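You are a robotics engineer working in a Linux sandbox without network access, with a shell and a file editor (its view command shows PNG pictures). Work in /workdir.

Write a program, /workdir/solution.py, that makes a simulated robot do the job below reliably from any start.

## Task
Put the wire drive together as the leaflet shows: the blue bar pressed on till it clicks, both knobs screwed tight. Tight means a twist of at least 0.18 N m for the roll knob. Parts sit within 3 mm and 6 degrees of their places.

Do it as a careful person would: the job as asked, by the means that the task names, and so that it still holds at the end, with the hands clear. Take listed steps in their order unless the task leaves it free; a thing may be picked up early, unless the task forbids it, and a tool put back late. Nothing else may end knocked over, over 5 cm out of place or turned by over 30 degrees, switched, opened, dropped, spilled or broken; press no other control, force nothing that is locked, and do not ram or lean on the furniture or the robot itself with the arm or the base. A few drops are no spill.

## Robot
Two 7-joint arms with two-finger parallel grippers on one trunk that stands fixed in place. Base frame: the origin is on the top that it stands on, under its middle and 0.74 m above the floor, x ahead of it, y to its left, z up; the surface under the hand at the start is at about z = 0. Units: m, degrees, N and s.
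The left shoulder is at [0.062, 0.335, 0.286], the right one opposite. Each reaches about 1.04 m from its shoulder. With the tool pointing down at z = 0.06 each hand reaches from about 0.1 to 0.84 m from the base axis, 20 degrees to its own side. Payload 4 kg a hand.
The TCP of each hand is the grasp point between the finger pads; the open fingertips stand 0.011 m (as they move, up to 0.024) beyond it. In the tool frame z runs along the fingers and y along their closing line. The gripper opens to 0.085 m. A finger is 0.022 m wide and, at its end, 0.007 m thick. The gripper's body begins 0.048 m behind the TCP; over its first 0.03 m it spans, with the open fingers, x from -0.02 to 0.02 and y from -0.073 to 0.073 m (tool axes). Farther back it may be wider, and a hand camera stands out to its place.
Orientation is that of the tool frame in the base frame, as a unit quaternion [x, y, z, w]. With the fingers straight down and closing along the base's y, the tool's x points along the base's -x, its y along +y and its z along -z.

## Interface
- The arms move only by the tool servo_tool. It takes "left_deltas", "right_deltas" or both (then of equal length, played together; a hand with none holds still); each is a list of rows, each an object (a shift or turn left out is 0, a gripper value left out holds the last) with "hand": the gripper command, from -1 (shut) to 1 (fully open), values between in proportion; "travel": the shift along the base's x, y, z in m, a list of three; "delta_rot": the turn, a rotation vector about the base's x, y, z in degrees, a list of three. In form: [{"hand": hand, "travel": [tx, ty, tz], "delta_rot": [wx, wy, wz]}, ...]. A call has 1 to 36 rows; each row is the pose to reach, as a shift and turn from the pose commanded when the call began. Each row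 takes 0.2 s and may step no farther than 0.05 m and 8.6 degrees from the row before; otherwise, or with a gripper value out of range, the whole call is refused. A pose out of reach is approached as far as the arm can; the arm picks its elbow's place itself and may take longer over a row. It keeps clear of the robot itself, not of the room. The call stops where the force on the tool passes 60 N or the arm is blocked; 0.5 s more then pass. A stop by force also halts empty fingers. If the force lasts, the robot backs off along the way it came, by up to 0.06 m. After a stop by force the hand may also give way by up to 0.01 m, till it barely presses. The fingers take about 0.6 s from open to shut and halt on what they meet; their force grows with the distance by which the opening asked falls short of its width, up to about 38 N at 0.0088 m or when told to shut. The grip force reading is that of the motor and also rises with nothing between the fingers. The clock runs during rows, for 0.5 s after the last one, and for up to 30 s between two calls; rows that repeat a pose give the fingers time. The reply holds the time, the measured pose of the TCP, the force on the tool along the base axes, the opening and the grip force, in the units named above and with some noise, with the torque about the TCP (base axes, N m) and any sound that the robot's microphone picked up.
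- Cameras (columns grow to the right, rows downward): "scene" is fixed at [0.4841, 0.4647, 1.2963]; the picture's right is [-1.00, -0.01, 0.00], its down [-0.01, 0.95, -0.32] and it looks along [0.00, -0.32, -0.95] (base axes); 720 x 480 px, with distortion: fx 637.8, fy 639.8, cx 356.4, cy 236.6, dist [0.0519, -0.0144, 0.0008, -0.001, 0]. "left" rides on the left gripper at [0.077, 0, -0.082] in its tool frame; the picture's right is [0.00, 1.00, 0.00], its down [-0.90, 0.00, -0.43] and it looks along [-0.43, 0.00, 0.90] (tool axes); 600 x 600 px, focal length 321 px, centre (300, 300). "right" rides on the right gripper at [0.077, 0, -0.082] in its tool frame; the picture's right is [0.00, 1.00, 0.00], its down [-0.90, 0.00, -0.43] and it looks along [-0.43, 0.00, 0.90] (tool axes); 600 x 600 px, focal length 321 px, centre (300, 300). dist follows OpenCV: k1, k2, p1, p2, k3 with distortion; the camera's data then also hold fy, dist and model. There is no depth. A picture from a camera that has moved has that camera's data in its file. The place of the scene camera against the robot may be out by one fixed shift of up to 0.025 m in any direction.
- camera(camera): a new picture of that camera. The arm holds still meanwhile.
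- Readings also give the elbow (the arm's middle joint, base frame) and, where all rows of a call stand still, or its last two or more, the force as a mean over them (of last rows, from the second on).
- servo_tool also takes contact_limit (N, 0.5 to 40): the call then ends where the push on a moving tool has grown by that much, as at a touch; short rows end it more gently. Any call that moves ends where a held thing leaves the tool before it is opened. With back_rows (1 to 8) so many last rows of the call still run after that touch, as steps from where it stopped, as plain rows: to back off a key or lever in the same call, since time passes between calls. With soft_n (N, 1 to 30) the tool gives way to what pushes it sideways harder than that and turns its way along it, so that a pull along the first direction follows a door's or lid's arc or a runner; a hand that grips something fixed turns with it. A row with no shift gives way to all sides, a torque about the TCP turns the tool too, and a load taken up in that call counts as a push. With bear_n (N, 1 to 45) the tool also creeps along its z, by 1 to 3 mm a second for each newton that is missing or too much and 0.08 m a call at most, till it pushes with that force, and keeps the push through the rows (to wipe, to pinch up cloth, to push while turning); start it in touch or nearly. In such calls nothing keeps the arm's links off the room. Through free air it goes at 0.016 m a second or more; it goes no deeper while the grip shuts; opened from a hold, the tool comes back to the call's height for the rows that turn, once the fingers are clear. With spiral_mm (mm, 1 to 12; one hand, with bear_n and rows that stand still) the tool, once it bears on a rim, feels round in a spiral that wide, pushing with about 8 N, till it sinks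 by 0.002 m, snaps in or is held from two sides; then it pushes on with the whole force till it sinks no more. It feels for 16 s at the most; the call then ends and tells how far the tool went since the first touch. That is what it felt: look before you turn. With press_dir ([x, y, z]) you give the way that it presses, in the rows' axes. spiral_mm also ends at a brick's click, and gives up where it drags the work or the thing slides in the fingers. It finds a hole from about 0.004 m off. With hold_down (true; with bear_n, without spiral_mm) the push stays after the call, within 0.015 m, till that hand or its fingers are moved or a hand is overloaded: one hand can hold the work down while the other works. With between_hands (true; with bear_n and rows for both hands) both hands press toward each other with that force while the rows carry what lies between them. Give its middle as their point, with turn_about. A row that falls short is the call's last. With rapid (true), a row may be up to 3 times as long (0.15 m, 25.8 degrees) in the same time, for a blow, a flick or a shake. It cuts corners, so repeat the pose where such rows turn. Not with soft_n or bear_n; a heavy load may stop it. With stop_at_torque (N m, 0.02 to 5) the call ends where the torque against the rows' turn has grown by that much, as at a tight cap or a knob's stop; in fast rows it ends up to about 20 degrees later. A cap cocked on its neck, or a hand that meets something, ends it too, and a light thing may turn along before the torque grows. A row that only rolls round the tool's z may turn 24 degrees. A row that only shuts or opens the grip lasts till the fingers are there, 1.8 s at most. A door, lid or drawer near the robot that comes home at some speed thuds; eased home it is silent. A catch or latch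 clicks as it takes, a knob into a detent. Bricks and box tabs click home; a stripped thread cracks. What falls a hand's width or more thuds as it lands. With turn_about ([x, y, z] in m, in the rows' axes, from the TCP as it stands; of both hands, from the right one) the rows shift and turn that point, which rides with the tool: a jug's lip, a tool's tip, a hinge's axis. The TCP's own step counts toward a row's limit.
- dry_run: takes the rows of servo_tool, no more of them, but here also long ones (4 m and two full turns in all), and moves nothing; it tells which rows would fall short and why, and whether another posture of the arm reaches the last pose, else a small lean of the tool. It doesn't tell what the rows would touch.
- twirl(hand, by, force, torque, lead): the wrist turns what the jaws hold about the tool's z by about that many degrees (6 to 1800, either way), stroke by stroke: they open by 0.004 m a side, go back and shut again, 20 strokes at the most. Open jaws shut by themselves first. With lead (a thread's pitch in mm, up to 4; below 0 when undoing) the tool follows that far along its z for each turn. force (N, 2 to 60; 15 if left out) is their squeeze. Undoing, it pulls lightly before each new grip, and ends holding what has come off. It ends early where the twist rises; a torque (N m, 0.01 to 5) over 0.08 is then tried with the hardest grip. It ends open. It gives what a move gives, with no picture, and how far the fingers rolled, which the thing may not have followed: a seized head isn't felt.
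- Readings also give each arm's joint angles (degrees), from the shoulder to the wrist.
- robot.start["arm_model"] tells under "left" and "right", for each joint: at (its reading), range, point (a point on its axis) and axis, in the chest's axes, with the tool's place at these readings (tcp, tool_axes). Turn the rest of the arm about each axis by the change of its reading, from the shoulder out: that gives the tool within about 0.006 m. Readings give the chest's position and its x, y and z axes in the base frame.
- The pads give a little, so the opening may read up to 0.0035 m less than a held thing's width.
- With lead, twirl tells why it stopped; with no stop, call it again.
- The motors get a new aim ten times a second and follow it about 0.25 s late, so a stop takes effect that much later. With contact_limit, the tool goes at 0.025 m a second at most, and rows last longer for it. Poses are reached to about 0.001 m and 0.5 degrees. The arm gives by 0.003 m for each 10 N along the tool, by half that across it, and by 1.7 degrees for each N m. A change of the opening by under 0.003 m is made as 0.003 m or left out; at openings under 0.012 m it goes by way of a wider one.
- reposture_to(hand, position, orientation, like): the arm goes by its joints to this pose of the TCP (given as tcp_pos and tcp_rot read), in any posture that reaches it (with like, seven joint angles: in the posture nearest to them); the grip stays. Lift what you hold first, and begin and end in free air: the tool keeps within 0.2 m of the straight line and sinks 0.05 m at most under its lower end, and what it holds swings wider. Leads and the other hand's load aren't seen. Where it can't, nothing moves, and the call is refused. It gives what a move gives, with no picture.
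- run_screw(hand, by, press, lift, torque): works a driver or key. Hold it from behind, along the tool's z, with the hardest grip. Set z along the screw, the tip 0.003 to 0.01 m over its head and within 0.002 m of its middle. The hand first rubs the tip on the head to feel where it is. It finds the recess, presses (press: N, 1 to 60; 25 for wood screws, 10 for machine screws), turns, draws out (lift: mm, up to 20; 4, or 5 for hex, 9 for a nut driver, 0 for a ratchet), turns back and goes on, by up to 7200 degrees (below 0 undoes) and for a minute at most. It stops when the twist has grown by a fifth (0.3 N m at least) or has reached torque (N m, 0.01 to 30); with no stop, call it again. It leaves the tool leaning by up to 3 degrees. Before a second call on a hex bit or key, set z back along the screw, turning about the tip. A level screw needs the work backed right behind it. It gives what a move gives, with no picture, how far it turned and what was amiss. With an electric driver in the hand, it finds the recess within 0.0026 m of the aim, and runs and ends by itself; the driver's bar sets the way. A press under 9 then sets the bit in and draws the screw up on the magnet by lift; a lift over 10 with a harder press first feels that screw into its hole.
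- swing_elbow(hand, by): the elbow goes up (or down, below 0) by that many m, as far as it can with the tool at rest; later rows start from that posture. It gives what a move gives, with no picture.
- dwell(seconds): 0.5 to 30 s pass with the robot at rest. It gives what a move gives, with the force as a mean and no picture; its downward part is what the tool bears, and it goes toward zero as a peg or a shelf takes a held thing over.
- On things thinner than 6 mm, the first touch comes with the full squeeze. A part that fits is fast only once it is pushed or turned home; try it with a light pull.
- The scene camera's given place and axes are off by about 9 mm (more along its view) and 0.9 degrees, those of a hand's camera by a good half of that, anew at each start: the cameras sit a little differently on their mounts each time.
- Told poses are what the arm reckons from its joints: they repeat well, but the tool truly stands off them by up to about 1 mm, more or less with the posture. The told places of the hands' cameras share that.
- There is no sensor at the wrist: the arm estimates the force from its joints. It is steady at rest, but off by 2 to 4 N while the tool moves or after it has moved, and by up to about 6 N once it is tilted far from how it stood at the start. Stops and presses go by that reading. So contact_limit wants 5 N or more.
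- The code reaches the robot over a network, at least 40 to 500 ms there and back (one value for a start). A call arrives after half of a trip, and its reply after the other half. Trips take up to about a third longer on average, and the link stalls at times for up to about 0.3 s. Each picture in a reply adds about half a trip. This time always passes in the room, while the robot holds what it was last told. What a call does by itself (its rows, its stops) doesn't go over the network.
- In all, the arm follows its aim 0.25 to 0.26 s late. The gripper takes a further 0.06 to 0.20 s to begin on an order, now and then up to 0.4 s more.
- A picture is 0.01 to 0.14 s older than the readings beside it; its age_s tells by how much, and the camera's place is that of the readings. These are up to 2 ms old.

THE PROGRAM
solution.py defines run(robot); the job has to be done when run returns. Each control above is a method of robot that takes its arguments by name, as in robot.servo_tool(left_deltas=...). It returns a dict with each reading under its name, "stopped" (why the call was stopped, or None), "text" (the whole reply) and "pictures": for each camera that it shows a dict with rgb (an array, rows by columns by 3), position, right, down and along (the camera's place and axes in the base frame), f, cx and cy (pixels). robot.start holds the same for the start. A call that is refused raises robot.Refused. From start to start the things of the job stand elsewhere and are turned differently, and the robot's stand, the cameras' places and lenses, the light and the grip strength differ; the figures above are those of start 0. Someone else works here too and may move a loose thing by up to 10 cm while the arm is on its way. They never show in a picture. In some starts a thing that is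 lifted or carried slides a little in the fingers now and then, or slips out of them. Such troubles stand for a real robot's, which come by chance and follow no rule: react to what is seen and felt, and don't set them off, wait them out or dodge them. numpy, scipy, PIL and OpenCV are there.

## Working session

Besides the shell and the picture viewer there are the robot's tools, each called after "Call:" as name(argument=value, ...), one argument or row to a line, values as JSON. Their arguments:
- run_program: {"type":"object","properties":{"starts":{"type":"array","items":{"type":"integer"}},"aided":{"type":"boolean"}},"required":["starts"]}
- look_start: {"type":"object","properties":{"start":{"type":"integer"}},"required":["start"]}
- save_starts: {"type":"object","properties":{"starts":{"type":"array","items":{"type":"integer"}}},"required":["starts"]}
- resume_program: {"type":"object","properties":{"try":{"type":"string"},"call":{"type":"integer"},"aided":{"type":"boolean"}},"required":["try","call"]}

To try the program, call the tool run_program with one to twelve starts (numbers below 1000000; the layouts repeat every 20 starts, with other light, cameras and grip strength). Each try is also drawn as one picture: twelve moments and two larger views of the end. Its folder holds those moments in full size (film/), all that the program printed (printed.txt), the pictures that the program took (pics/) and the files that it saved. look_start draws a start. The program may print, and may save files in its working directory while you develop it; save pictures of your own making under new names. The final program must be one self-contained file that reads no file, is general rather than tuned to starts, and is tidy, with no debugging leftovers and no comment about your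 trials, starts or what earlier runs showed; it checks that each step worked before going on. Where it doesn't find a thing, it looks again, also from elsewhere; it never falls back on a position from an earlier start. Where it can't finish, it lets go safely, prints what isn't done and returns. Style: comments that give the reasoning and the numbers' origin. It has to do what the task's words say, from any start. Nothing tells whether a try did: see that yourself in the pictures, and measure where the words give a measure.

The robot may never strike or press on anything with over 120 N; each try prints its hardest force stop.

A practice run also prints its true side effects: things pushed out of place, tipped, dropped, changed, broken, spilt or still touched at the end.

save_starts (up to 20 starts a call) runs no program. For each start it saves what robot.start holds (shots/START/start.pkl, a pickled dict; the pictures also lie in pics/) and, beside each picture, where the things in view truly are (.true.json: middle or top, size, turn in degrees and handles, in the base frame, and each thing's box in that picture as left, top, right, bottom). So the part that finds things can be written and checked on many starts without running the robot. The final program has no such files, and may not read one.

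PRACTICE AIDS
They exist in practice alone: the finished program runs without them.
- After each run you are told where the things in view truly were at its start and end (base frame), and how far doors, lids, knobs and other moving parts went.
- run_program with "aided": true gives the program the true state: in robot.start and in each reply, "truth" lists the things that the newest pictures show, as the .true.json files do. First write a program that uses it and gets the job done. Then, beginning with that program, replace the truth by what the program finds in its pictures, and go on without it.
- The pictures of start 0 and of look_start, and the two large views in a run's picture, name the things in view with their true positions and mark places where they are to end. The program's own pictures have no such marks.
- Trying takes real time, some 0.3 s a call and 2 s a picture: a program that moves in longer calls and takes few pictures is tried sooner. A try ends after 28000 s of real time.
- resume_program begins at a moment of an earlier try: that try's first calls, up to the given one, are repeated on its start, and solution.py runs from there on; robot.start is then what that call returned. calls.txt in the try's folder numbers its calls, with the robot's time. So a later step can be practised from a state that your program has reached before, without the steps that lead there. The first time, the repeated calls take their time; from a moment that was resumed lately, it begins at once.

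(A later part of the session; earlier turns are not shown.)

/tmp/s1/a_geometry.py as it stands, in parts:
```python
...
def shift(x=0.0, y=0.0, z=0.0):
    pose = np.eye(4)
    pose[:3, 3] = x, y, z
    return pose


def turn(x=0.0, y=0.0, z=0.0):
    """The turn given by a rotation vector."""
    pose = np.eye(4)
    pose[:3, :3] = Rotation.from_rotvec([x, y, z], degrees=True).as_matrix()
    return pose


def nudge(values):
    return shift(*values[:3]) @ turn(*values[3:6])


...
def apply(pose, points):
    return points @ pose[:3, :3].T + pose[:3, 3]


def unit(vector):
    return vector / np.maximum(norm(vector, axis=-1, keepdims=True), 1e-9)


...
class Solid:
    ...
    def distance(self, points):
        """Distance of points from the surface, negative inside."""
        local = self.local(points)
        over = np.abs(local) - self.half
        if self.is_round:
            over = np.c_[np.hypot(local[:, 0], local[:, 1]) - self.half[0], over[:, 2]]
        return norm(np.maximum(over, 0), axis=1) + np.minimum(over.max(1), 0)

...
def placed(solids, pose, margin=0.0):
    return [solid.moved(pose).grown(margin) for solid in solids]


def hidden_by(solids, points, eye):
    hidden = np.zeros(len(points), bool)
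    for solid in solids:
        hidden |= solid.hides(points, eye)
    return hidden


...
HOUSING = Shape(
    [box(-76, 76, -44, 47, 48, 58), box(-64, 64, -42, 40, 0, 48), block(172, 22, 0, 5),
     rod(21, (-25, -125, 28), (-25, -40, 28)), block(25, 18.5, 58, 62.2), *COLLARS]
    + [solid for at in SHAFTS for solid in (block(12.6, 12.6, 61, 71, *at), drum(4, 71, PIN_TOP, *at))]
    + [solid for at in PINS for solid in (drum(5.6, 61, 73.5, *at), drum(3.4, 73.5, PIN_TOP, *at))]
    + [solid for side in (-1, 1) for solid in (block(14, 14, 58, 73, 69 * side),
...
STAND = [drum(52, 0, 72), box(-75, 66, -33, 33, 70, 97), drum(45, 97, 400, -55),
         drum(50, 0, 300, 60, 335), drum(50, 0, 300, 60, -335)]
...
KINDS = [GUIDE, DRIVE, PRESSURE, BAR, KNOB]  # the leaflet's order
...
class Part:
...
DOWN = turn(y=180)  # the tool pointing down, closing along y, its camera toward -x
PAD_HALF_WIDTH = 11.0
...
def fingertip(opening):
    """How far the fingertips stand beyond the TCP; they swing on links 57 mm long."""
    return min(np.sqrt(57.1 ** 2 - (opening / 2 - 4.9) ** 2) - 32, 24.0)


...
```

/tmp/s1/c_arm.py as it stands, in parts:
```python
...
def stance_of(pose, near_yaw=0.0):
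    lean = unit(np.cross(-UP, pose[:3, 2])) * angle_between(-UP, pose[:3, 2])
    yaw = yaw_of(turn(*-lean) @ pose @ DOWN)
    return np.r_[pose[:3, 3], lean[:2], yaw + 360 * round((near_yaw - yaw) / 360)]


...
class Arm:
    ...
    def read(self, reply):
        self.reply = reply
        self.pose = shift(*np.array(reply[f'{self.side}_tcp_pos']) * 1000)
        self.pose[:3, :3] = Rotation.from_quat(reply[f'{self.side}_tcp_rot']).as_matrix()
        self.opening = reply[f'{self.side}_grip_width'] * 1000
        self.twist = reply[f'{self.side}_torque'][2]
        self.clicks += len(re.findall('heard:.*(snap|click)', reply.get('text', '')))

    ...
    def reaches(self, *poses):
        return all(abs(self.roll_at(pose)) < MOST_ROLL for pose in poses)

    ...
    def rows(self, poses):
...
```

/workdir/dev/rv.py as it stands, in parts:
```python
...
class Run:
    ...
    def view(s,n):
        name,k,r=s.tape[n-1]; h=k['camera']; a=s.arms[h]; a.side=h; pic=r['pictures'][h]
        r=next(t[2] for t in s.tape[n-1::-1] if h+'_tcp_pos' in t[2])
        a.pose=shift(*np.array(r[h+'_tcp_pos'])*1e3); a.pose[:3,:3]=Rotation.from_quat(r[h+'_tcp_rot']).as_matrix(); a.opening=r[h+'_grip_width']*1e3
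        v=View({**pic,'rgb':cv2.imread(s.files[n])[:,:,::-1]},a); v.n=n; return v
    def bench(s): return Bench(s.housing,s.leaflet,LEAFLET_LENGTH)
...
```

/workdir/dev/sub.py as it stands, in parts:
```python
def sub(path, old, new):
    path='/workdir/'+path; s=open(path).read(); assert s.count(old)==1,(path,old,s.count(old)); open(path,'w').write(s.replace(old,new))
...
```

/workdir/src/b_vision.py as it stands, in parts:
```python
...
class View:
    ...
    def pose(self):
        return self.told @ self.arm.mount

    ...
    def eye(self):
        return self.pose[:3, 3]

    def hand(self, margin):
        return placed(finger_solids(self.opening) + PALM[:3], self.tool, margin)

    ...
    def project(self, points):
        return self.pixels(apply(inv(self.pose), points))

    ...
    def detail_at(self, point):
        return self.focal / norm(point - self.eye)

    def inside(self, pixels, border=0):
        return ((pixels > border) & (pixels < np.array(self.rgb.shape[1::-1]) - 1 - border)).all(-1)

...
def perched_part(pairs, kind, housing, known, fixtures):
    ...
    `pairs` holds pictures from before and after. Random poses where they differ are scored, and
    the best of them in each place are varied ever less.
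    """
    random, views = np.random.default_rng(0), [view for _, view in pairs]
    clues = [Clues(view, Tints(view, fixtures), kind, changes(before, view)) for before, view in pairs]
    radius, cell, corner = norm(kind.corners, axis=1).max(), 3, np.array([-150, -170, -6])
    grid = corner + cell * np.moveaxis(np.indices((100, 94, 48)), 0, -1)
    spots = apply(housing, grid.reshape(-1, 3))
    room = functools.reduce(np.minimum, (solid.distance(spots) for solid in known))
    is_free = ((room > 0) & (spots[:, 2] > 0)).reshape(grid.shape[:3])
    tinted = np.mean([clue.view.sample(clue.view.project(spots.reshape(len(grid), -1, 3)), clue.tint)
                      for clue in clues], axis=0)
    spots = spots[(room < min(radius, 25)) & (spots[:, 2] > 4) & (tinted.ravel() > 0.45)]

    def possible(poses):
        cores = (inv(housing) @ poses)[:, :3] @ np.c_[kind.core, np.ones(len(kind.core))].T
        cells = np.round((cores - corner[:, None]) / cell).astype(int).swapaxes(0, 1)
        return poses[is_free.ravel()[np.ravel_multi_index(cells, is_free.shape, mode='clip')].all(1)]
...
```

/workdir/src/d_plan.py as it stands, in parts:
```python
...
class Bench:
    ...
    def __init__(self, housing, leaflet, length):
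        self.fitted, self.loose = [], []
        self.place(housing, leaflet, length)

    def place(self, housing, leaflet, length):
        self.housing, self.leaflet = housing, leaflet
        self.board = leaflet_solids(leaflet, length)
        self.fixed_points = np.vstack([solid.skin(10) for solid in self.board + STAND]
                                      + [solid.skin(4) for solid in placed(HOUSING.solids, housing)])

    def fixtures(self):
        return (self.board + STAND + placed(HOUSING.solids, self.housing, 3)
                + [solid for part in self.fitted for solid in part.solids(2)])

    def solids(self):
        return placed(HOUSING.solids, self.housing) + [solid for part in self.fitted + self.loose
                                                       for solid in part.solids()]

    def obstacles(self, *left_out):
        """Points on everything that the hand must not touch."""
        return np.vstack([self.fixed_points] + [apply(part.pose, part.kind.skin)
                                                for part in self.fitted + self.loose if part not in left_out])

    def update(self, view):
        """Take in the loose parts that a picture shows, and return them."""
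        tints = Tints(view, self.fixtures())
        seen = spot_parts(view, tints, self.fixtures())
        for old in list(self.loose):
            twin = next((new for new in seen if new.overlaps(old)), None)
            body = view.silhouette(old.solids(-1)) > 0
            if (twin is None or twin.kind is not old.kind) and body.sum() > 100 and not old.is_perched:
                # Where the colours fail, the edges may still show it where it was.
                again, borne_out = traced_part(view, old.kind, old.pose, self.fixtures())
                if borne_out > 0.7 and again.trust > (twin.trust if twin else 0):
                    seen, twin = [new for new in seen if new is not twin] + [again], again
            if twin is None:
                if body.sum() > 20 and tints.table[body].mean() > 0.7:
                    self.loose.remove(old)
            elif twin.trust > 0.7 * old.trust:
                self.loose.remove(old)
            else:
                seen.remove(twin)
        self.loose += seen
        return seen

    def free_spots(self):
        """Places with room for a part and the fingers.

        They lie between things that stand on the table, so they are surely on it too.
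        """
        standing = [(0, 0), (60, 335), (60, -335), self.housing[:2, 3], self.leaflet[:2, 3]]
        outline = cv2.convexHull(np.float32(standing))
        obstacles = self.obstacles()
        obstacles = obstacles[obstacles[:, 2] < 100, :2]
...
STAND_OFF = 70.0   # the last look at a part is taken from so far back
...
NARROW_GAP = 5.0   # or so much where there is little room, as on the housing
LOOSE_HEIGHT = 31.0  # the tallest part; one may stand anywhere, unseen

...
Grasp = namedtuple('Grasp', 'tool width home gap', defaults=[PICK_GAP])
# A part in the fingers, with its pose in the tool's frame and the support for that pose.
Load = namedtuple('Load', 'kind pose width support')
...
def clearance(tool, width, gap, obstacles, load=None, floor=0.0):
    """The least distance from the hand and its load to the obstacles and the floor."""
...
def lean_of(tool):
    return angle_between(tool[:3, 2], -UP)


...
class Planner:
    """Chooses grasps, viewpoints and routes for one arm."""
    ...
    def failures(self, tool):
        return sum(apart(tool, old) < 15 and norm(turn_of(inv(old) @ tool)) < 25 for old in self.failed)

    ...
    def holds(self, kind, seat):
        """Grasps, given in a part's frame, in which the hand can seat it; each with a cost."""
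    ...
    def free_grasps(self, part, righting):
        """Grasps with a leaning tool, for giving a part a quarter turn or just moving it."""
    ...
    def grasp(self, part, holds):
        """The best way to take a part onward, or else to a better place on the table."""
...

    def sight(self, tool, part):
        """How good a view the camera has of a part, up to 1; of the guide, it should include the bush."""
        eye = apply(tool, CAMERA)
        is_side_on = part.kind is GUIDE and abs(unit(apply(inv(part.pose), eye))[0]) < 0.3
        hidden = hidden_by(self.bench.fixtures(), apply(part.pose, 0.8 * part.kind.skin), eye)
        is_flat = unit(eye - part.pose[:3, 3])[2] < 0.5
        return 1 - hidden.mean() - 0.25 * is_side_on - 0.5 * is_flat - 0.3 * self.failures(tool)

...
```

```bash
cd /workdir && cat > dev/t_why.py <<'E'
exec(open('/workdir/dev/rv.py').read())
np.set_printoptions(precision=1)
for a in sys.argv[1:]:
    d,n,done,pose,*per=a.split(':'); r=Run(d); b=r.bench(); done=int(done); steps=[(k,b.housing@s) for k in KINDS for s in k.seats]
    b.fitted=[Part(*s) for s in steps[:done]]; kind,seat=steps[done]
    class R: start=next(t[2] for t in r.tape[int(n)::-1] if r.side+'_tcp_pos' in t[2])
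    arm=Arm(R,r.side); P=Planner(arm,b); p=Part(kind,nudge([float(x) for x in pose.split(',')]),1,bool(per)); b.loose=[p]
    print('in housing frame',(inv(b.housing)@p.pose)[:3,3],'leaflet frame',(inv(b.leaflet)@p.pose)[:3,3])
    opts=[]; P.best=lambda o,part:opts.extend(o); P.free_grasps(p,False); ob=b.obstacles(p); rows=[]
    for c,g in opts:
        rows.append((min(clearance(g.tool@shift(z=-k),g.width,5,ob,floor=-2) for k in (0,23,70)),stance_of(g.tool),g.width,arm.reaches(g.tool@shift(z=-70))))
    rows.sort(key=lambda x:-x[0]); print(len(rows)); [print('  ',*x) for x in rows[:5]]
E
python3 dev/t_why.py 026_start308:298:5:447.6,-38.9,8,-53.1,-90,90 026_start310:458:4:556.1,-92.4,15,-85.6,57.1,85.6
```

```text
in housing frame [-83.2 -37.1   8. ] leaflet frame [  85.1 -133.5    8. ]
24
   -5.908128754678415 [459.9 -61.1  29.   13.1   7.3 118.9] 15.500000000000004 True
   -6.201610793404569 [461.4 -63.8  29.3  26.3  14.5 118.9] 15.500000000000004 False
   -6.817231236318661 [458.2 -58.2  27.    0.    0.  118.9] 15.500000000000004 True
   -7.2395449017634235 [433.8 -14.   29.3 -26.3 -14.5 -61.1] 15.500000000000004 True
   -7.256552142002449 [450.7 -44.6  29.3  26.3  14.5 118.9] 15.500000000000004 False
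in housing frame [ -23.1 -142.8   15. ] leaflet frame [ -6.2 -36.8  15. ]
133
   -1.1525293230644706 [ 542.8  -97.9   29.     5.8  -13.8 -157.4] 12.0 True
   -1.1525293230645275 [542.8 -97.9  29.    5.8 -13.8  22.6] 12.0 True
   -1.6267374979981852 [559.  -99.4  29.  -13.8  -5.8 112.6] 30.0 True
   -1.6267374979981923 [559.  -99.4  29.  -13.8  -5.8 -67.4] 30.0 True
   -2.200982284917302 [545.6 -96.8  29.    5.8 -13.8  22.6] 12.0 True
```

```bash
cd /workdir && python3 - <<'E'
exec(open('dev/sub.py').read())
f='src/d_plan.py'
sub(f,"""        self.fitted, self.loose = [], []
        self.place(housing, leaflet, length)
""","""        self.fitted, self.loose = [], []
        self.unseen = np.zeros((0, 3))  # places that a search has still to look at
        self.place(housing, leaflet, length)
""")
sub(f,"""        self.loose += seen
        return seen
""","""        self.loose += seen
        shown = view.inside(view.project(self.unseen), 30) & (view.detail_at(self.unseen) > 0.8)
        shown &= ~hidden_by(placed(self.fixtures(), np.eye(4), 8) + view.hand(8), self.unseen, view.eye)
        self.unseen = self.unseen[~shown]
        return seen

    def begin_search(self):
        \"\"\"Count all places as unseen where a part may lie within reach.\"\"\"
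        places = np.array([(x, y, 10.0) for x in range(80, 1000, 30) for y in range(-480, 500, 30)])
        self.unseen = places[room_from(self.fixtures(), places) > 3]
""")
sub(f,"""# A part in the fingers, with its pose""","""# Where the shut fingertips meet a part, and the way that they then slide it: from behind, or by its top.
Sweep = namedtuple('Sweep', 'tool way is_on_top')
# A part in the fingers, with its pose""")
sub(f,"""    def sight(self, tool, part):""","""    def ways_out(self, part):
        \"\"\"Level ways that bring a part into the open without running into anything, best first.\"\"\"
        others = self.bench.board + STAND + self.bench.solids(part)
        skin, ways = apply(part.pose, part.kind.skin), []
        for way in SWEEP_LENGTH * circle(24):
            first, *on_the_way, last = (room_from(others, skin + share * way).min() for share in np.linspace(0, 1, 9))
            overlap = max(min(first, 0) - min(*on_the_way, last), 0)
            ways.append((10 * overlap - min(last, 50) + 0.2 * way @ unit(part.pose[:3, 3] - self.arm.shoulder), way))
        return sorted(ways, key=lambda way: way[0])[:8]

    def sweeps(self, part):
        \"\"\"Ways to slide a part that there is no room to grip, best first.\"\"\"
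        skin, middle, touches = apply(part.pose, part.kind.skin), part.pose[:3, 3], []
        top = skin[skin[:, 2] > skin[:, 2].max() - 1]
        # What stands tall or on a round side would shoot out from under the fingertips.
        is_steady = np.ptp(skin[:, 2]) < 20
        for cost, way in self.ways_out(part):
            behind = middle + unit(way) * ((skin - middle) @ unit(way)).min()
            touches += [(cost + back / 2, np.r_[behind[:2], height] - back * unit(way), way, False)
                        for back in (6, 14, 22) for height in (skin[:, 2].min() + 3, middle[2])]
            leading = top[np.argsort(top @ way)[[len(top) // 2, -len(top) // 6]]]
            touches += [(cost + (15 if is_steady else 60), point + 0.2 * (top.mean(0) - point), way, True)
                        for point in leading]
        tools = [turn(*lean * axis) @ turn(z=yaw) @ DOWN for lean in (0, 15, 30, 45)
                 for axis in circle(8 if lean else 1) for yaw in range(0, 360, 30)]
        options = []
        for axes in tools:
            lowest = np.r_[np.clip(-10 * axes[2, :2], -1, 1) * [PAD_HALF_WIDTH, 7.5], fingertip(0)]
            if self.arm.reaches(shift(*middle) @ axes @ shift(*-lowest)):
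                options += [(cost + lean_of(axes) / 2, Sweep(shift(*point) @ axes @ shift(*-lowest), way, is_on_top))
                            for cost, point, way, is_on_top in touches]
        obstacles = self.bench.obstacles(part)
        for _, sweep in sorted(options, key=lambda option: option[0]):
            tool, end = sweep.tool, shift(*sweep.way) @ sweep.tool
            path = [tool, shift(*sweep.way / 2) @ tool, end,
                    *(pose @ shift(z=-back) for pose in (tool, end) for back in (STAND_OFF / 3, STAND_OFF))]
            if (all(clearance(pose, 0, 0, obstacles) > 1.5 for pose in path)
                    and (sweep.is_on_top or clearance(tool, 0, 0, skin) > 2)
                    and self.arm.reaches(*path) and not self.failures(tool)):
                yield sweep

    def sight(self, tool, part):""")
sub(f,"""    def solids(self):
        return placed(HOUSING.solids, self.housing) + [solid for part in self.fitted + self.loose
                                                       for solid in part.solids()]
""","""    def solids(self, *left_out):
        return placed(HOUSING.solids, self.housing) + [solid for part in self.fitted + self.loose
                                                       if part not in left_out for solid in part.solids()]
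""")
sub(f,"""LOOSE_HEIGHT = 31.0 ""","""SWEEP_LENGTH = 50.0  # makes room for a finger and its heel
LOOSE_HEIGHT = 31.0 """)
f='src/a_geometry.py'
sub(f,"""def hidden_by(""","""def room_from(solids, points):
    return functools.reduce(np.minimum, (solid.distance(points) for solid in solids))


def hidden_by(""")
f='src/b_vision.py'
sub(f,"return self.focal / norm(point - self.eye)","return self.focal / norm(point - self.eye, axis=-1)")
sub(f,"    room = functools.reduce(np.minimum, (solid.distance(spots) for solid in known))\n","    room = room_from(known, spots)\n")
E
cat > dev/t_tight.py <<'E'
exec(open('/workdir/dev/rv.py').read())
# random resting poses close to the housing or leaflet: is there a grasp, else a sweep?
cv2.setNumThreads(1); rng=np.random.default_rng(int(sys.argv[1])); runs=[Run(d) for d in sorted(glob.glob('runs/026_*'))+glob.glob('runs/022_start20[45]')]; C=Counter(); bad=[]
for i in range(int(sys.argv[2])):
    r=runs[rng.integers(len(runs))]; b=r.bench(); done=int(rng.choice([0,0,1,2,3,4,5,5,6,7])); steps=[(k,b.housing@s) for k in KINDS for s in k.seats]
    b.fitted=[Part(*s) for s in steps[:done]]; kind,seat=steps[done]
    class R: start=next(t[2] for t in r.tape[33::-1] if r.side+'_tcp_pos' in t[2])
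    arm=Arm(R,r.side); P=Planner(arm,b); ri=rng.integers(len(kind.rests)); hs=b.solids(); bd=placed(b.board,np.eye(4),-8)
    while 1:
        p=Part(kind,b.housing@shift(*rng.uniform([-200,-330],[200,130]))@turn(z=rng.uniform(0,360))@kind.rests[ri],1); sk=apply(p.pose,kind.skin)
        a,c=room_from(hs,sk).min(),room_from(bd,sk).min()
        if min(a,c)>0 and (a<8 or c<4 and rng.random()<.3) and apply(inv(b.leaflet),p.pose[:3,3])[1]<0: break
    b.loose=[p]; t0=time.time(); g=P.grasp(p,P.holds(kind,seat)); t1=time.time(); s=None if g else next(P.sweeps(p),None)
    res='grasp' if g else 'none' if s is None else 'drag' if s.is_on_top else 'push'; C[kind.name,res]+=1
    if not g: print(os.path.basename(r.dir)[4:],done,kind.name,'rest',ri,'H',(inv(b.housing)@p.pose)[:2,3].round(),'L %.0f'%apply(inv(b.leaflet),p.pose[:3,3])[1],res,s and (stance_of(s.tool)[2:].round(),s.way[:2].round()),f'{t1-t0:.0f}+{time.time()-t1:.0f}s',flush=True); bad.append((r.dir,done,p.pose,s))
print(sorted(C.items())); pickle.dump(bad,open(f'/tmp/tight{sys.argv[1]}.pkl','wb'))
E
sleep 420; cat /tmp/d3.txt
```

```text
multiprocessing.pool.RemoteTraceback: 
"""
Traceback (most recent call last):
  File "/workdir/dev/t_set.py", line 12, in one
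    v=r.view(n); out[d,n]=([(p.kind.name,p.pose,p.trust) for p in spot_parts(v,Tints(v,fix),fix)],[(a,b,in_sight(v,Part(K[a],b),fix),v.detail_at(b[:3,3]),unit(v.eye-b[:3,3])[2]) for a,b in now],ever)
                                                                  ~~~~~~~~~~^^^^^^^^^^^^^^^^^^^^
  File "/workdir/built.py", line 855, in spot_parts
  File "/workdir/built.py", line 832, in part_in_blob
  File "/workdir/built.py", line 808, in resting_part
  File "/workdir/built.py", line 730, in best_silhouette
cv2.error: OpenCV(4.12.0) /io/opencv/modules/imgproc/src/templmatch.cpp:1168: error: (-215:Assertion failed) (depth == CV_8U || depth == CV_32F) && type == _templ.type() && _img.dims() <= 2 in function 'matchTemplate'

"""

The above exception was the direct cause of the following exception:

Traceback (most recent call last):
  File "/workdir/dev/t_set.py", line 16, in <module>
    for o in p.imap_unordered(one,sorted({s[0] for s in S})): out.update(o)
             ~~~~~~~~~~~~~~~~^^^^^^^^^^^^^^^^^^^^^^^^^^^^^^^
cv2.error: OpenCV(4.12.0) /io/opencv/modules/imgproc/src/templmatch.cpp:1168: error: (-215:Assertion failed) (depth == CV_8U || depth == CV_32F) && type == _templ.type() && _img.dims() <= 2 in function 'matchTemplate'

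Traceback (most recent call last):
  File "/workdir/dev/t_score.py", line 3, in <module>
    A=pickle.load(open(sys.argv[1],'rb')); K={k.name:k for k in KINDS}; C=Counter(); L={'miss':[],'wrong':[],'extra':[]}; md=float(sys.argv[3]) if len(sys.argv)>3 else .8
                  ~~~~^^^^^^^^^^^^^^^^^^
FileNotFoundError: [Errno 2] No such file or directory: '/tmp/d3.pkl'
Traceback (most recent call last):
  File "/workdir/dev/t_score.py", line 3, in <module>
    A=pickle.load(open(sys.argv[1],'rb')); K={k.name:k for k in KINDS}; C=Counter(); L={'miss':[],'wrong':[],'extra':[]}; md=float(sys.argv[3]) if len(sys.argv)>3 else .8
                  ~~~~^^^^^^^^^^^^^^^^^^
FileNotFoundError: [Errno 2] No such file or directory: '/tmp/d3.pkl'
```

```bash
cd /workdir; ls; wc -l src/*; cat build.sh; cat src/a_geometry.py
```

```text
build.sh
dev
pics
runs
shots
solution.py
src
start0
  385 src/a_geometry.py
  577 src/b_vision.py
  142 src/c_arm.py
  366 src/d_plan.py
  444 src/e_job.py
 1914 total
#!/bin/bash
# build.sh final | build.sh [flag=value,...]
cd /workdir
if [ "$1" = final ]; then cat src/[a-z]_*.py > solution.py
else (cat src/[a-z]_*.py; sed "s/DEVFLAGS/$1/" dev/tail.py) > solution.py; fi
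python3 -c "import ast;ast.parse(open('solution.py').read())" && wc -l solution.py
"""Put the wire drive together as its leaflet shows.

Both hand cameras survey the table for the leaflet and the drive's housing. The hand on the
leaflet's open side then does the work and the other one is parked. Its camera is calibrated
on the housing, and every part is measured on the table, again in the fingers, and once more
in its place. Parts that lie too far out, too close to something, or on their side are first
stood on a free spot.

Lengths are in mm and angles in degrees; only the calls to the robot use metres. A pose is a
4 x 4 matrix. Sizes of things and of the hand were measured in hand-camera pictures.
"""
import contextlib
import functools
import itertools
import re
from collections import Counter, namedtuple

import cv2
import numpy as np
from numpy.linalg import inv, norm
from scipy.optimize import least_squares
from scipy.spatial.transform import Rotation

UP = np.array([0.0, 0.0, 1.0])
FULLY_OPEN = 85.0  # the gripper


class Setback(Exception):
    """One attempt failed; the step may be tried again."""


class Unfinished(Exception):
    """The job cannot be finished."""


# ---------------------------------------------------------------------------- geometry

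def shift(x=0.0, y=0.0, z=0.0):
    pose = np.eye(4)
    pose[:3, 3] = x, y, z
    return pose


def turn(x=0.0, y=0.0, z=0.0):
    """The turn given by a rotation vector."""
    pose = np.eye(4)
    pose[:3, :3] = Rotation.from_rotvec([x, y, z], degrees=True).as_matrix()
    return pose


def nudge(values):
    return shift(*values[:3]) @ turn(*values[3:6])


def turn_of(pose):
    return Rotation.from_matrix(pose[:3, :3]).as_rotvec(degrees=True)


def yaw_of(pose):
    return np.degrees(np.arctan2(pose[1, 0], pose[0, 0]))


def apply(pose, points):
    return points @ pose[:3, :3].T + pose[:3, 3]


def unit(vector):
    return vector / np.maximum(norm(vector, axis=-1, keepdims=True), 1e-9)


def angle_between(a, b):
    return np.degrees(np.arctan2(norm(np.cross(a, b)), a @ b))


def apart(a, b):
    """Distance between the origins of two poses."""
    return norm(a[:3, 3] - b[:3, 3])


def circle(count):
    angles = np.linspace(0, 2 * np.pi, count, endpoint=False)
    return np.c_[np.cos(angles), np.sin(angles), np.zeros(count)]


class Solid:
    """A box, or a drum round its own z axis."""

    def __init__(self, pose, half, is_round=False):
        self.pose, self.half, self.is_round = pose, np.array(half, float), is_round

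    def moved(self, pose):
        return Solid(pose @ self.pose, self.half, self.is_round)

    def grown(self, margin):
        return Solid(self.pose, self.half + margin, self.is_round)

    def local(self, points):
        return (points - self.pose[:3, 3]) @ self.pose[:3, :3]

    def distance(self, points):
        """Distance of points from the surface, negative inside."""
        local = self.local(points)
        over = np.abs(local) - self.half
        if self.is_round:
            over = np.c_[np.hypot(local[:, 0], local[:, 1]) - self.half[0], over[:, 2]]
        return norm(np.maximum(over, 0), axis=1) + np.minimum(over.max(1), 0)

    def hides(self, points, eye):
        """Which lines of sight from the eye to the points pass through the solid."""
        start = self.local(eye)
        way = self.local(points) - start + 1e-9
        low, high = (-self.half - start) / way, (self.half - start) / way
        enter, leave = np.minimum(low, high), np.maximum(low, high)
        if self.is_round:
            square = (way[:, :2] ** 2).sum(1)
            middle = -(way[:, :2] @ start[:2]) / square
            outside = (start[:2] @ start[:2] - self.half[0] ** 2) / square
            chord = np.sqrt(np.maximum(middle ** 2 - outside, 0))
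            enter[:, :2], leave[:, :2] = (middle - chord)[:, None], (middle + chord)[:, None]
        enter, leave = enter.max(1), leave.min(1)
        return (enter < leave) & (enter < 1) & (leave > 0)

    def corners(self):
        if self.is_round:
            signs = np.vstack([circle(24) + UP, circle(24) - UP])
        else:
            signs = np.array(list(itertools.product((-1, 1), repeat=3)))
        return apply(self.pose, signs * self.half)

    def skin(self, step):
        """Points on the surface, no more than about `step` apart."""
        ticks = [np.linspace(-1, 1, int(np.ceil(2 * half / step)) + 1) for half in self.half]
        grid = np.stack(np.meshgrid(*ticks), -1).reshape(-1, 3)
        grid = grid[np.abs(grid).max(1) == 1]
        if self.is_round:
            grid[:, :2] = unit(grid[:, :2]) * np.abs(grid[:, :2]).max(1, keepdims=True)
        return apply(self.pose, grid * self.half)

    def rims(self):
        """Points along the edges, the edges' directions and the two faces' normals (own axes)."""
        if self.is_round:
            out = np.tile(circle(int(3 * self.half[0]) + 8), (2, 1))
            ends = np.repeat([UP, -UP], len(out) // 2, axis=0)
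            return (out + ends) * self.half, np.cross(UP, out), out, ends
        rows = []
        for axis, one, two in itertools.product(range(3), (-1, 1), (-1, 1)):
            along, first, second = np.roll(np.eye(3), -axis, axis=0) * [[1], [one], [two]]
            for share in np.linspace(-0.8, 0.8, int(min(self.half[axis], 20)) + 1):
                rows.append([(share * along + first + second) * self.half, along, first, second])
        return np.array(rows).transpose(1, 0, 2)

    def edges(self, eye, creases):
        """Points and directions of the outline, and of the creases between two seen faces."""
        eye = self.local(eye)
        points, along, first, second = self.rims()
        sight = unit(eye - points)
        one, two = (first * sight).sum(1), (second * sight).sum(1)
        # A face seen nearly edge-on puts its crease too close to the outline to tell apart.
        shown = (one * two < 0) | (creases & (np.minimum(one, two) > 0.2))
        points, along = points[shown], along[shown]
        if self.is_round and np.hypot(*eye[:2]) > 2 * self.half[0] and self.half[2] > 3:
            share = self.half[0] / np.hypot(*eye[:2])
            toward = unit(eye * [1, 1, 0])
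            for side, level in itertools.product((-1, 1), (-0.6, 0, 0.6)):
                out = share * toward + side * np.sqrt(1 - share ** 2) * np.cross(UP, toward)
                points = np.vstack([points, (out + level * UP) * self.half])
                along = np.vstack([along, UP])
        return apply(self.pose, points), along @ self.pose[:3, :3].T

    def mouths(self):
        """Points and directions of the two rims, for a solid that stands for a hole."""
        points, along, _, _ = self.rims()
        level = along[:, 2] == 0
        return apply(self.pose, points[level]), along[level] @ self.pose[:3, :3].T


def box(x0, x1, y0, y1, z0, z1):
    low, high = np.minimum([x0, y0, z0], [x1, y1, z1]), np.maximum([x0, y0, z0], [x1, y1, z1])
    return Solid(shift(*(low + high) / 2), (high - low) / 2)


def block(length, width, z0, z1, x=0.0, y=0.0):
    return box(x - length / 2, x + length / 2, y - width / 2, y + width / 2, z0, z1)


def drum(radius, z0, z1, x=0.0, y=0.0):
    return Solid(shift(x, y, (z0 + z1) / 2), (radius, radius, (z1 - z0) / 2), True)


def rod(radius, start, end):
    way = np.subtract(end, start)
    axis = unit(np.cross(UP, way)) * angle_between(UP, way)
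    pose = shift(*np.add(start, end) / 2) @ turn(*axis)
    return Solid(pose, (radius, radius, norm(way) / 2), True)


def placed(solids, pose, margin=0.0):
    return [solid.moved(pose).grown(margin) for solid in solids]


def room_from(solids, points):
    return functools.reduce(np.minimum, (solid.distance(points) for solid in solids))


def hidden_by(solids, points, eye):
    hidden = np.zeros(len(points), bool)
    for solid in solids:
        hidden |= solid.hides(points, eye)
    return hidden


# ---------------------------------------------------------------------------- the things

class Shape:
    """Solids, the holes through them, and which of them show as edges in a picture."""

    def __init__(self, solids, holes=(), traced=None):
        self.solids, self.holes, self.traced = solids, holes, traced

    def edges(self, eye):
        pieces = [solid.edges(eye, creases=not self.traced) for solid in self.traced or self.solids]
        pieces += [hole.mouths() for hole in self.holes]
        points, along = (np.vstack(column) for column in zip(*pieces))
        shown = ~hidden_by([solid.grown(-0.3) for solid in self.solids], points, eye)
        return points[shown], along[shown]


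# The housing's frame: origin on the table under the guide's socket, x along the wire, y away
# from the motor. Its place is measured on the four black collars and the socket's mouth.
SHAFTS, PINS = [(34, 19.1), (-34, 19.1)], [(34, -15.5), (-34, -15.5)]
PIN_TOP = 80.5
COLLARS = ([drum(11.9, 58, 61, *at) for at in SHAFTS] + [drum(8.9, 58, 61, *at) for at in PINS])
HOUSING = Shape(
    [box(-76, 76, -44, 47, 48, 58), box(-64, 64, -42, 40, 0, 48), block(172, 22, 0, 5),
     rod(21, (-25, -125, 28), (-25, -40, 28)), block(25, 18.5, 58, 62.2), *COLLARS]
    + [solid for at in SHAFTS for solid in (block(12.6, 12.6, 61, 71, *at), drum(4, 71, PIN_TOP, *at))]
    + [solid for at in PINS for solid in (drum(5.6, 61, 73.5, *at), drum(3.4, 73.5, PIN_TOP, *at))]
    + [solid for side in (-1, 1) for solid in (block(14, 14, 58, 73, 69 * side),
                                               rod(3, (52 * side, 0, 67), (85 * side, 0, 67)))],
    holes=[block(19.2, 13.1, 58, 62.2)], traced=COLLARS)

# The leaflet is an A3 board, 265 high, that leans back by 30 degrees on a foot. Its frame:
# origin in the middle of the board's lower edge, x along that edge, y to the back.
LEAFLET_LENGTH, LEAFLET_LEAN = 420, 30


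def leaflet_solids(pose, length):
    """Board and foot, grown by the 8 mm to which their place is known."""
    return placed([box(-length / 2, length / 2, 0, 6, 0, 306).moved(turn(x=-LEAFLET_LEAN)),
                   box(-length / 2, length / 2, 0, 195, 0, 4)], pose, 8)


# The board's face, and the frame that is printed 8 mm inside its edge.
BOARD = Shape(placed([block(LEAFLET_LENGTH - 2 * inset, 0.1, inset, 306 - inset) for inset in (0, 8)],
                     turn(x=-LEAFLET_LEAN)))

# The robot's own post with its clamp and pole, and the feet of the arms.
STAND = [drum(52, 0, 72), box(-75, 66, -33, 33, 70, 97), drum(45, 97, 400, -55),
         drum(50, 0, 300, 60, 335), drum(50, 0, 300, 60, -335)]


# A line along which the pads can close squarely, a part's width there, and where each pad can touch it.
Pinch = namedtuple('Pinch', 'line width faces')


class Kind(Shape):
    """A kind of part. Its frame has its origin in the middle of the part, z up.

    The solids and holes are given from its underside, and as pictures show them: chamfers
    set their edges in a little. `period` is the turn after which it looks and fits the same,
    0 if it is round. `topples` are the other ways in which it can lie. Of its `seats` on the
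    housing it first meets something `entry` higher up, and drops by itself to `drop` above.
    To put it there the fingertips hold it `tips` above its underside, at one of the `offsets`
    from its middle; to right it, the pads close on a point `waist` above its underside.
    """

    def __init__(self, name, height, solids, holes, period, topples, seats, entry, drop,
                 tips, offsets, waist):
        centred = shift(z=-height / 2)
        super().__init__(placed(solids, centred), placed(holes, centred))
        self.name, self.height, self.period = name, height, period
        self.seats = [shift(x, y, z + height / 2) for x, y, z in seats]
        self.entry, self.drop = entry, drop
        self.tips, self.offsets, self.waist = tips - height / 2, offsets, waist - height / 2
        self.is_round = solids[0].is_round
        self.is_roll = self.is_round and len(solids) == 1  # the same either way up
        self.skin = np.vstack([solid.skin(4) for solid in self.solids])
        # Points 3.5 mm under the surface, which surely show the part's colour and lie in nothing else.
        core = np.vstack([solid.grown(-3.5).skin(12) for solid in self.solids if solid.half.min() > 3.5])
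        self.core = core[np.min([np.ones(len(core))] + [hole.distance(core) for hole in self.holes], 0) > 0]
        self.corners = np.vstack([solid.corners() for solid in self.solids])
        self.corners[:, 2] *= height / np.ptp(self.corners[:, 2])
        self.rests = [self.resting(pose) for pose in [np.eye(4), *topples]]
        # How it may be let go. A roll falls flat from a slant of 40 degrees; it would stay on its rim from 70.
        slants = [self.resting(turn(y=tilt)) for tilt in (20, 40, 140, 160, 180) if self.is_roll]
        self.lyings = np.array([rest @ turn(z=spin) for rest in self.rests + slants
                                for spin in range(0, 360, 10 if self.is_round and abs(rest[2, 2]) < 0.99 else 360)])
        lines = np.vstack([circle(36 if self.is_round else 4), UP, -UP])
        skin = np.vstack([solid.skin(1) for solid in self.solids])
        self.pinches = [Pinch(line, np.ptp(self.corners @ line),
                              [skin[along > along.max() - 0.1] for along in (skin @ line, skin @ -line)])
                        for line in lines if np.ptp(self.corners @ line) < FULLY_OPEN]

    def resting(self, pose):
        """The same pose, raised or lowered till the part touches the table."""
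        return shift(z=-apply(pose, self.corners)[:, 2].min()) @ pose

    def quarter_turns(self, pose):
        """How often the hand must turn the part about a level closing line to right it.

        The bar is too long to be pinched by its ends, so from its side it goes on end first.
        """
        if pose[2, 2] > 0.9 or self.is_roll and abs(pose[2, 2]) > 0.7:
            return 0
        return 2 if pose[2, 2] < -0.9 or self is BAR and abs(pose[2, 1]) > 0.9 else 1

    def settled(self, pose):
        """How the part comes to lie when it is let go on the table in this pose."""
        falls_flat = self.is_roll and pose[2, 2] < 0.99 and not self.quarter_turns(pose)
        return shift(*pose[:2, 3]) @ self.rests[0] if falls_flat else pose


ANY_FACE = [turn(x=90), turn(x=-90), turn(y=90), turn(y=-90), turn(x=180)]
GUIDE = Kind('wire guide', 26, [block(17.7, 11.8, 0.1, 25.9)], [], 180, ANY_FACE,
             [(0, 0, 58)], entry=4.2, drop=0, tips=9, offsets=[0], waist=19)
DRIVE = Kind('drive roll', 12, [drum(18, 0.1, 11.9)], [block(13.9, 13.9, 0.1, 11.9)], 90, [turn(y=90)],
             [(*at, 61) for at in SHAFTS], entry=10, drop=0, tips=3.5, offsets=[0, -4, 4], waist=19)
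PRESSURE = Kind('pressure roll', 12, [drum(15, 0.45, 11.55)], [drum(6.2, 0.45, 11.55)], 0, [turn(y=90)],
                [(*at, 61) for at in PINS], entry=12.5, drop=0, tips=3.5, offsets=[0, -5, 5], waist=19)
BAR = Kind('keeper bar', 15.5, [block(92, 15.9, 0.3, 12.7), block(43.3, 7.9, 12.7, 15.1)],
           [drum(4, 0.3, 12.7, x) for x in (-34, 34)], 180, ANY_FACE,
           [(0, -15.5, 74)], entry=6.5, drop=2.5, tips=3, offsets=[0, -22, 22], waist=19)
KNOB = Kind('roll knob', 31, [drum(11.3, 0.5, 3.3), drum(7.7, 3.3, 16.9), drum(13.5, 16.9, 30.5)], [], 0,
            [turn(y=86), turn(y=-86), turn(y=180)],
            [(*at, 73) for at in SHAFTS], entry=7.5, drop=7.5, tips=19, offsets=[0], waist=24)
KINDS = [GUIDE, DRIVE, PRESSURE, BAR, KNOB]  # the leaflet's order
BUSH = np.array([9.0, 0.0, -4.0])  # the brass bush on the guide's narrow faces, nearer its underside


class Part:
    def __init__(self, kind, pose, trust=0.0, is_perched=False):
        self.kind, self.pose = kind, pose
        self.trust = trust  # up to 1.5 for one close picture that shows all its edges
        self.is_perched = is_perched  # on or against the housing, rather than flat on the table

    def solids(self, margin=0.0):
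        return placed(self.kind.solids, self.pose, margin)

    def is_upright(self):
        return self.pose[2, 2] > 0.95

    def overlaps(self, other):
        """Whether the two lie so much in one place that they must be one thing."""
        points = apply(other.pose, other.kind.skin)
        return apart(self.pose, other.pose) < 12 or min(solid.distance(points).min() for solid in self.solids()) < -3


# ---------------------------------------------------------------------------- the hand

DOWN = turn(y=180)  # the tool pointing down, closing along y, its camera toward -x
PAD_HALF_WIDTH = 11.0
CAMERA = np.array([77.0, 0.0, -82.0])


def fingertip(opening):
    """How far the fingertips stand beyond the TCP; they swing on links 57 mm long."""
    return min(np.sqrt(57.1 ** 2 - (opening / 2 - 4.9) ** 2) - 32, 24.0)


def finger_solids(opening, tip=None):
    """Pads, their backings, inner links, heels and outer links, in the tool's frame."""
    tip, half, solids = tip or fingertip(opening), opening / 2, []
    heel = np.array([0, half + 25.7, tip - 51])
    knee = np.array([0, 60, heel[2] - np.sqrt(47.7 ** 2 - (60 - heel[1]) ** 2)])
    for side in (-1, 1):
        solids += [box(-x, x, side * half, side * (half + thick), tip - back, tip - front)
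                   for x, thick, back, front in ((PAD_HALF_WIDTH, 7.5, 38, 0), (7.5, 14.5, 46, 6.5),
                                                 (19.5, 15, 80, 39), (14, 33, 58, 44))]
        solids.append(rod(9, heel * [1, side, 1], knee * [1, side, 1]))
    return solids


# The links' cranks, the body, its front, the box on its back, the camera, and the wrist's plate.
PALM = [block(24, 134, -100, -62), drum(44, -310, -95), block(40, 80, -100, -48),
        box(-58, -30, -19, 19, -123, -82), box(40, 101, -17, 17, -140, -80), box(0, 86, -46, 46, -176, -139)]
```

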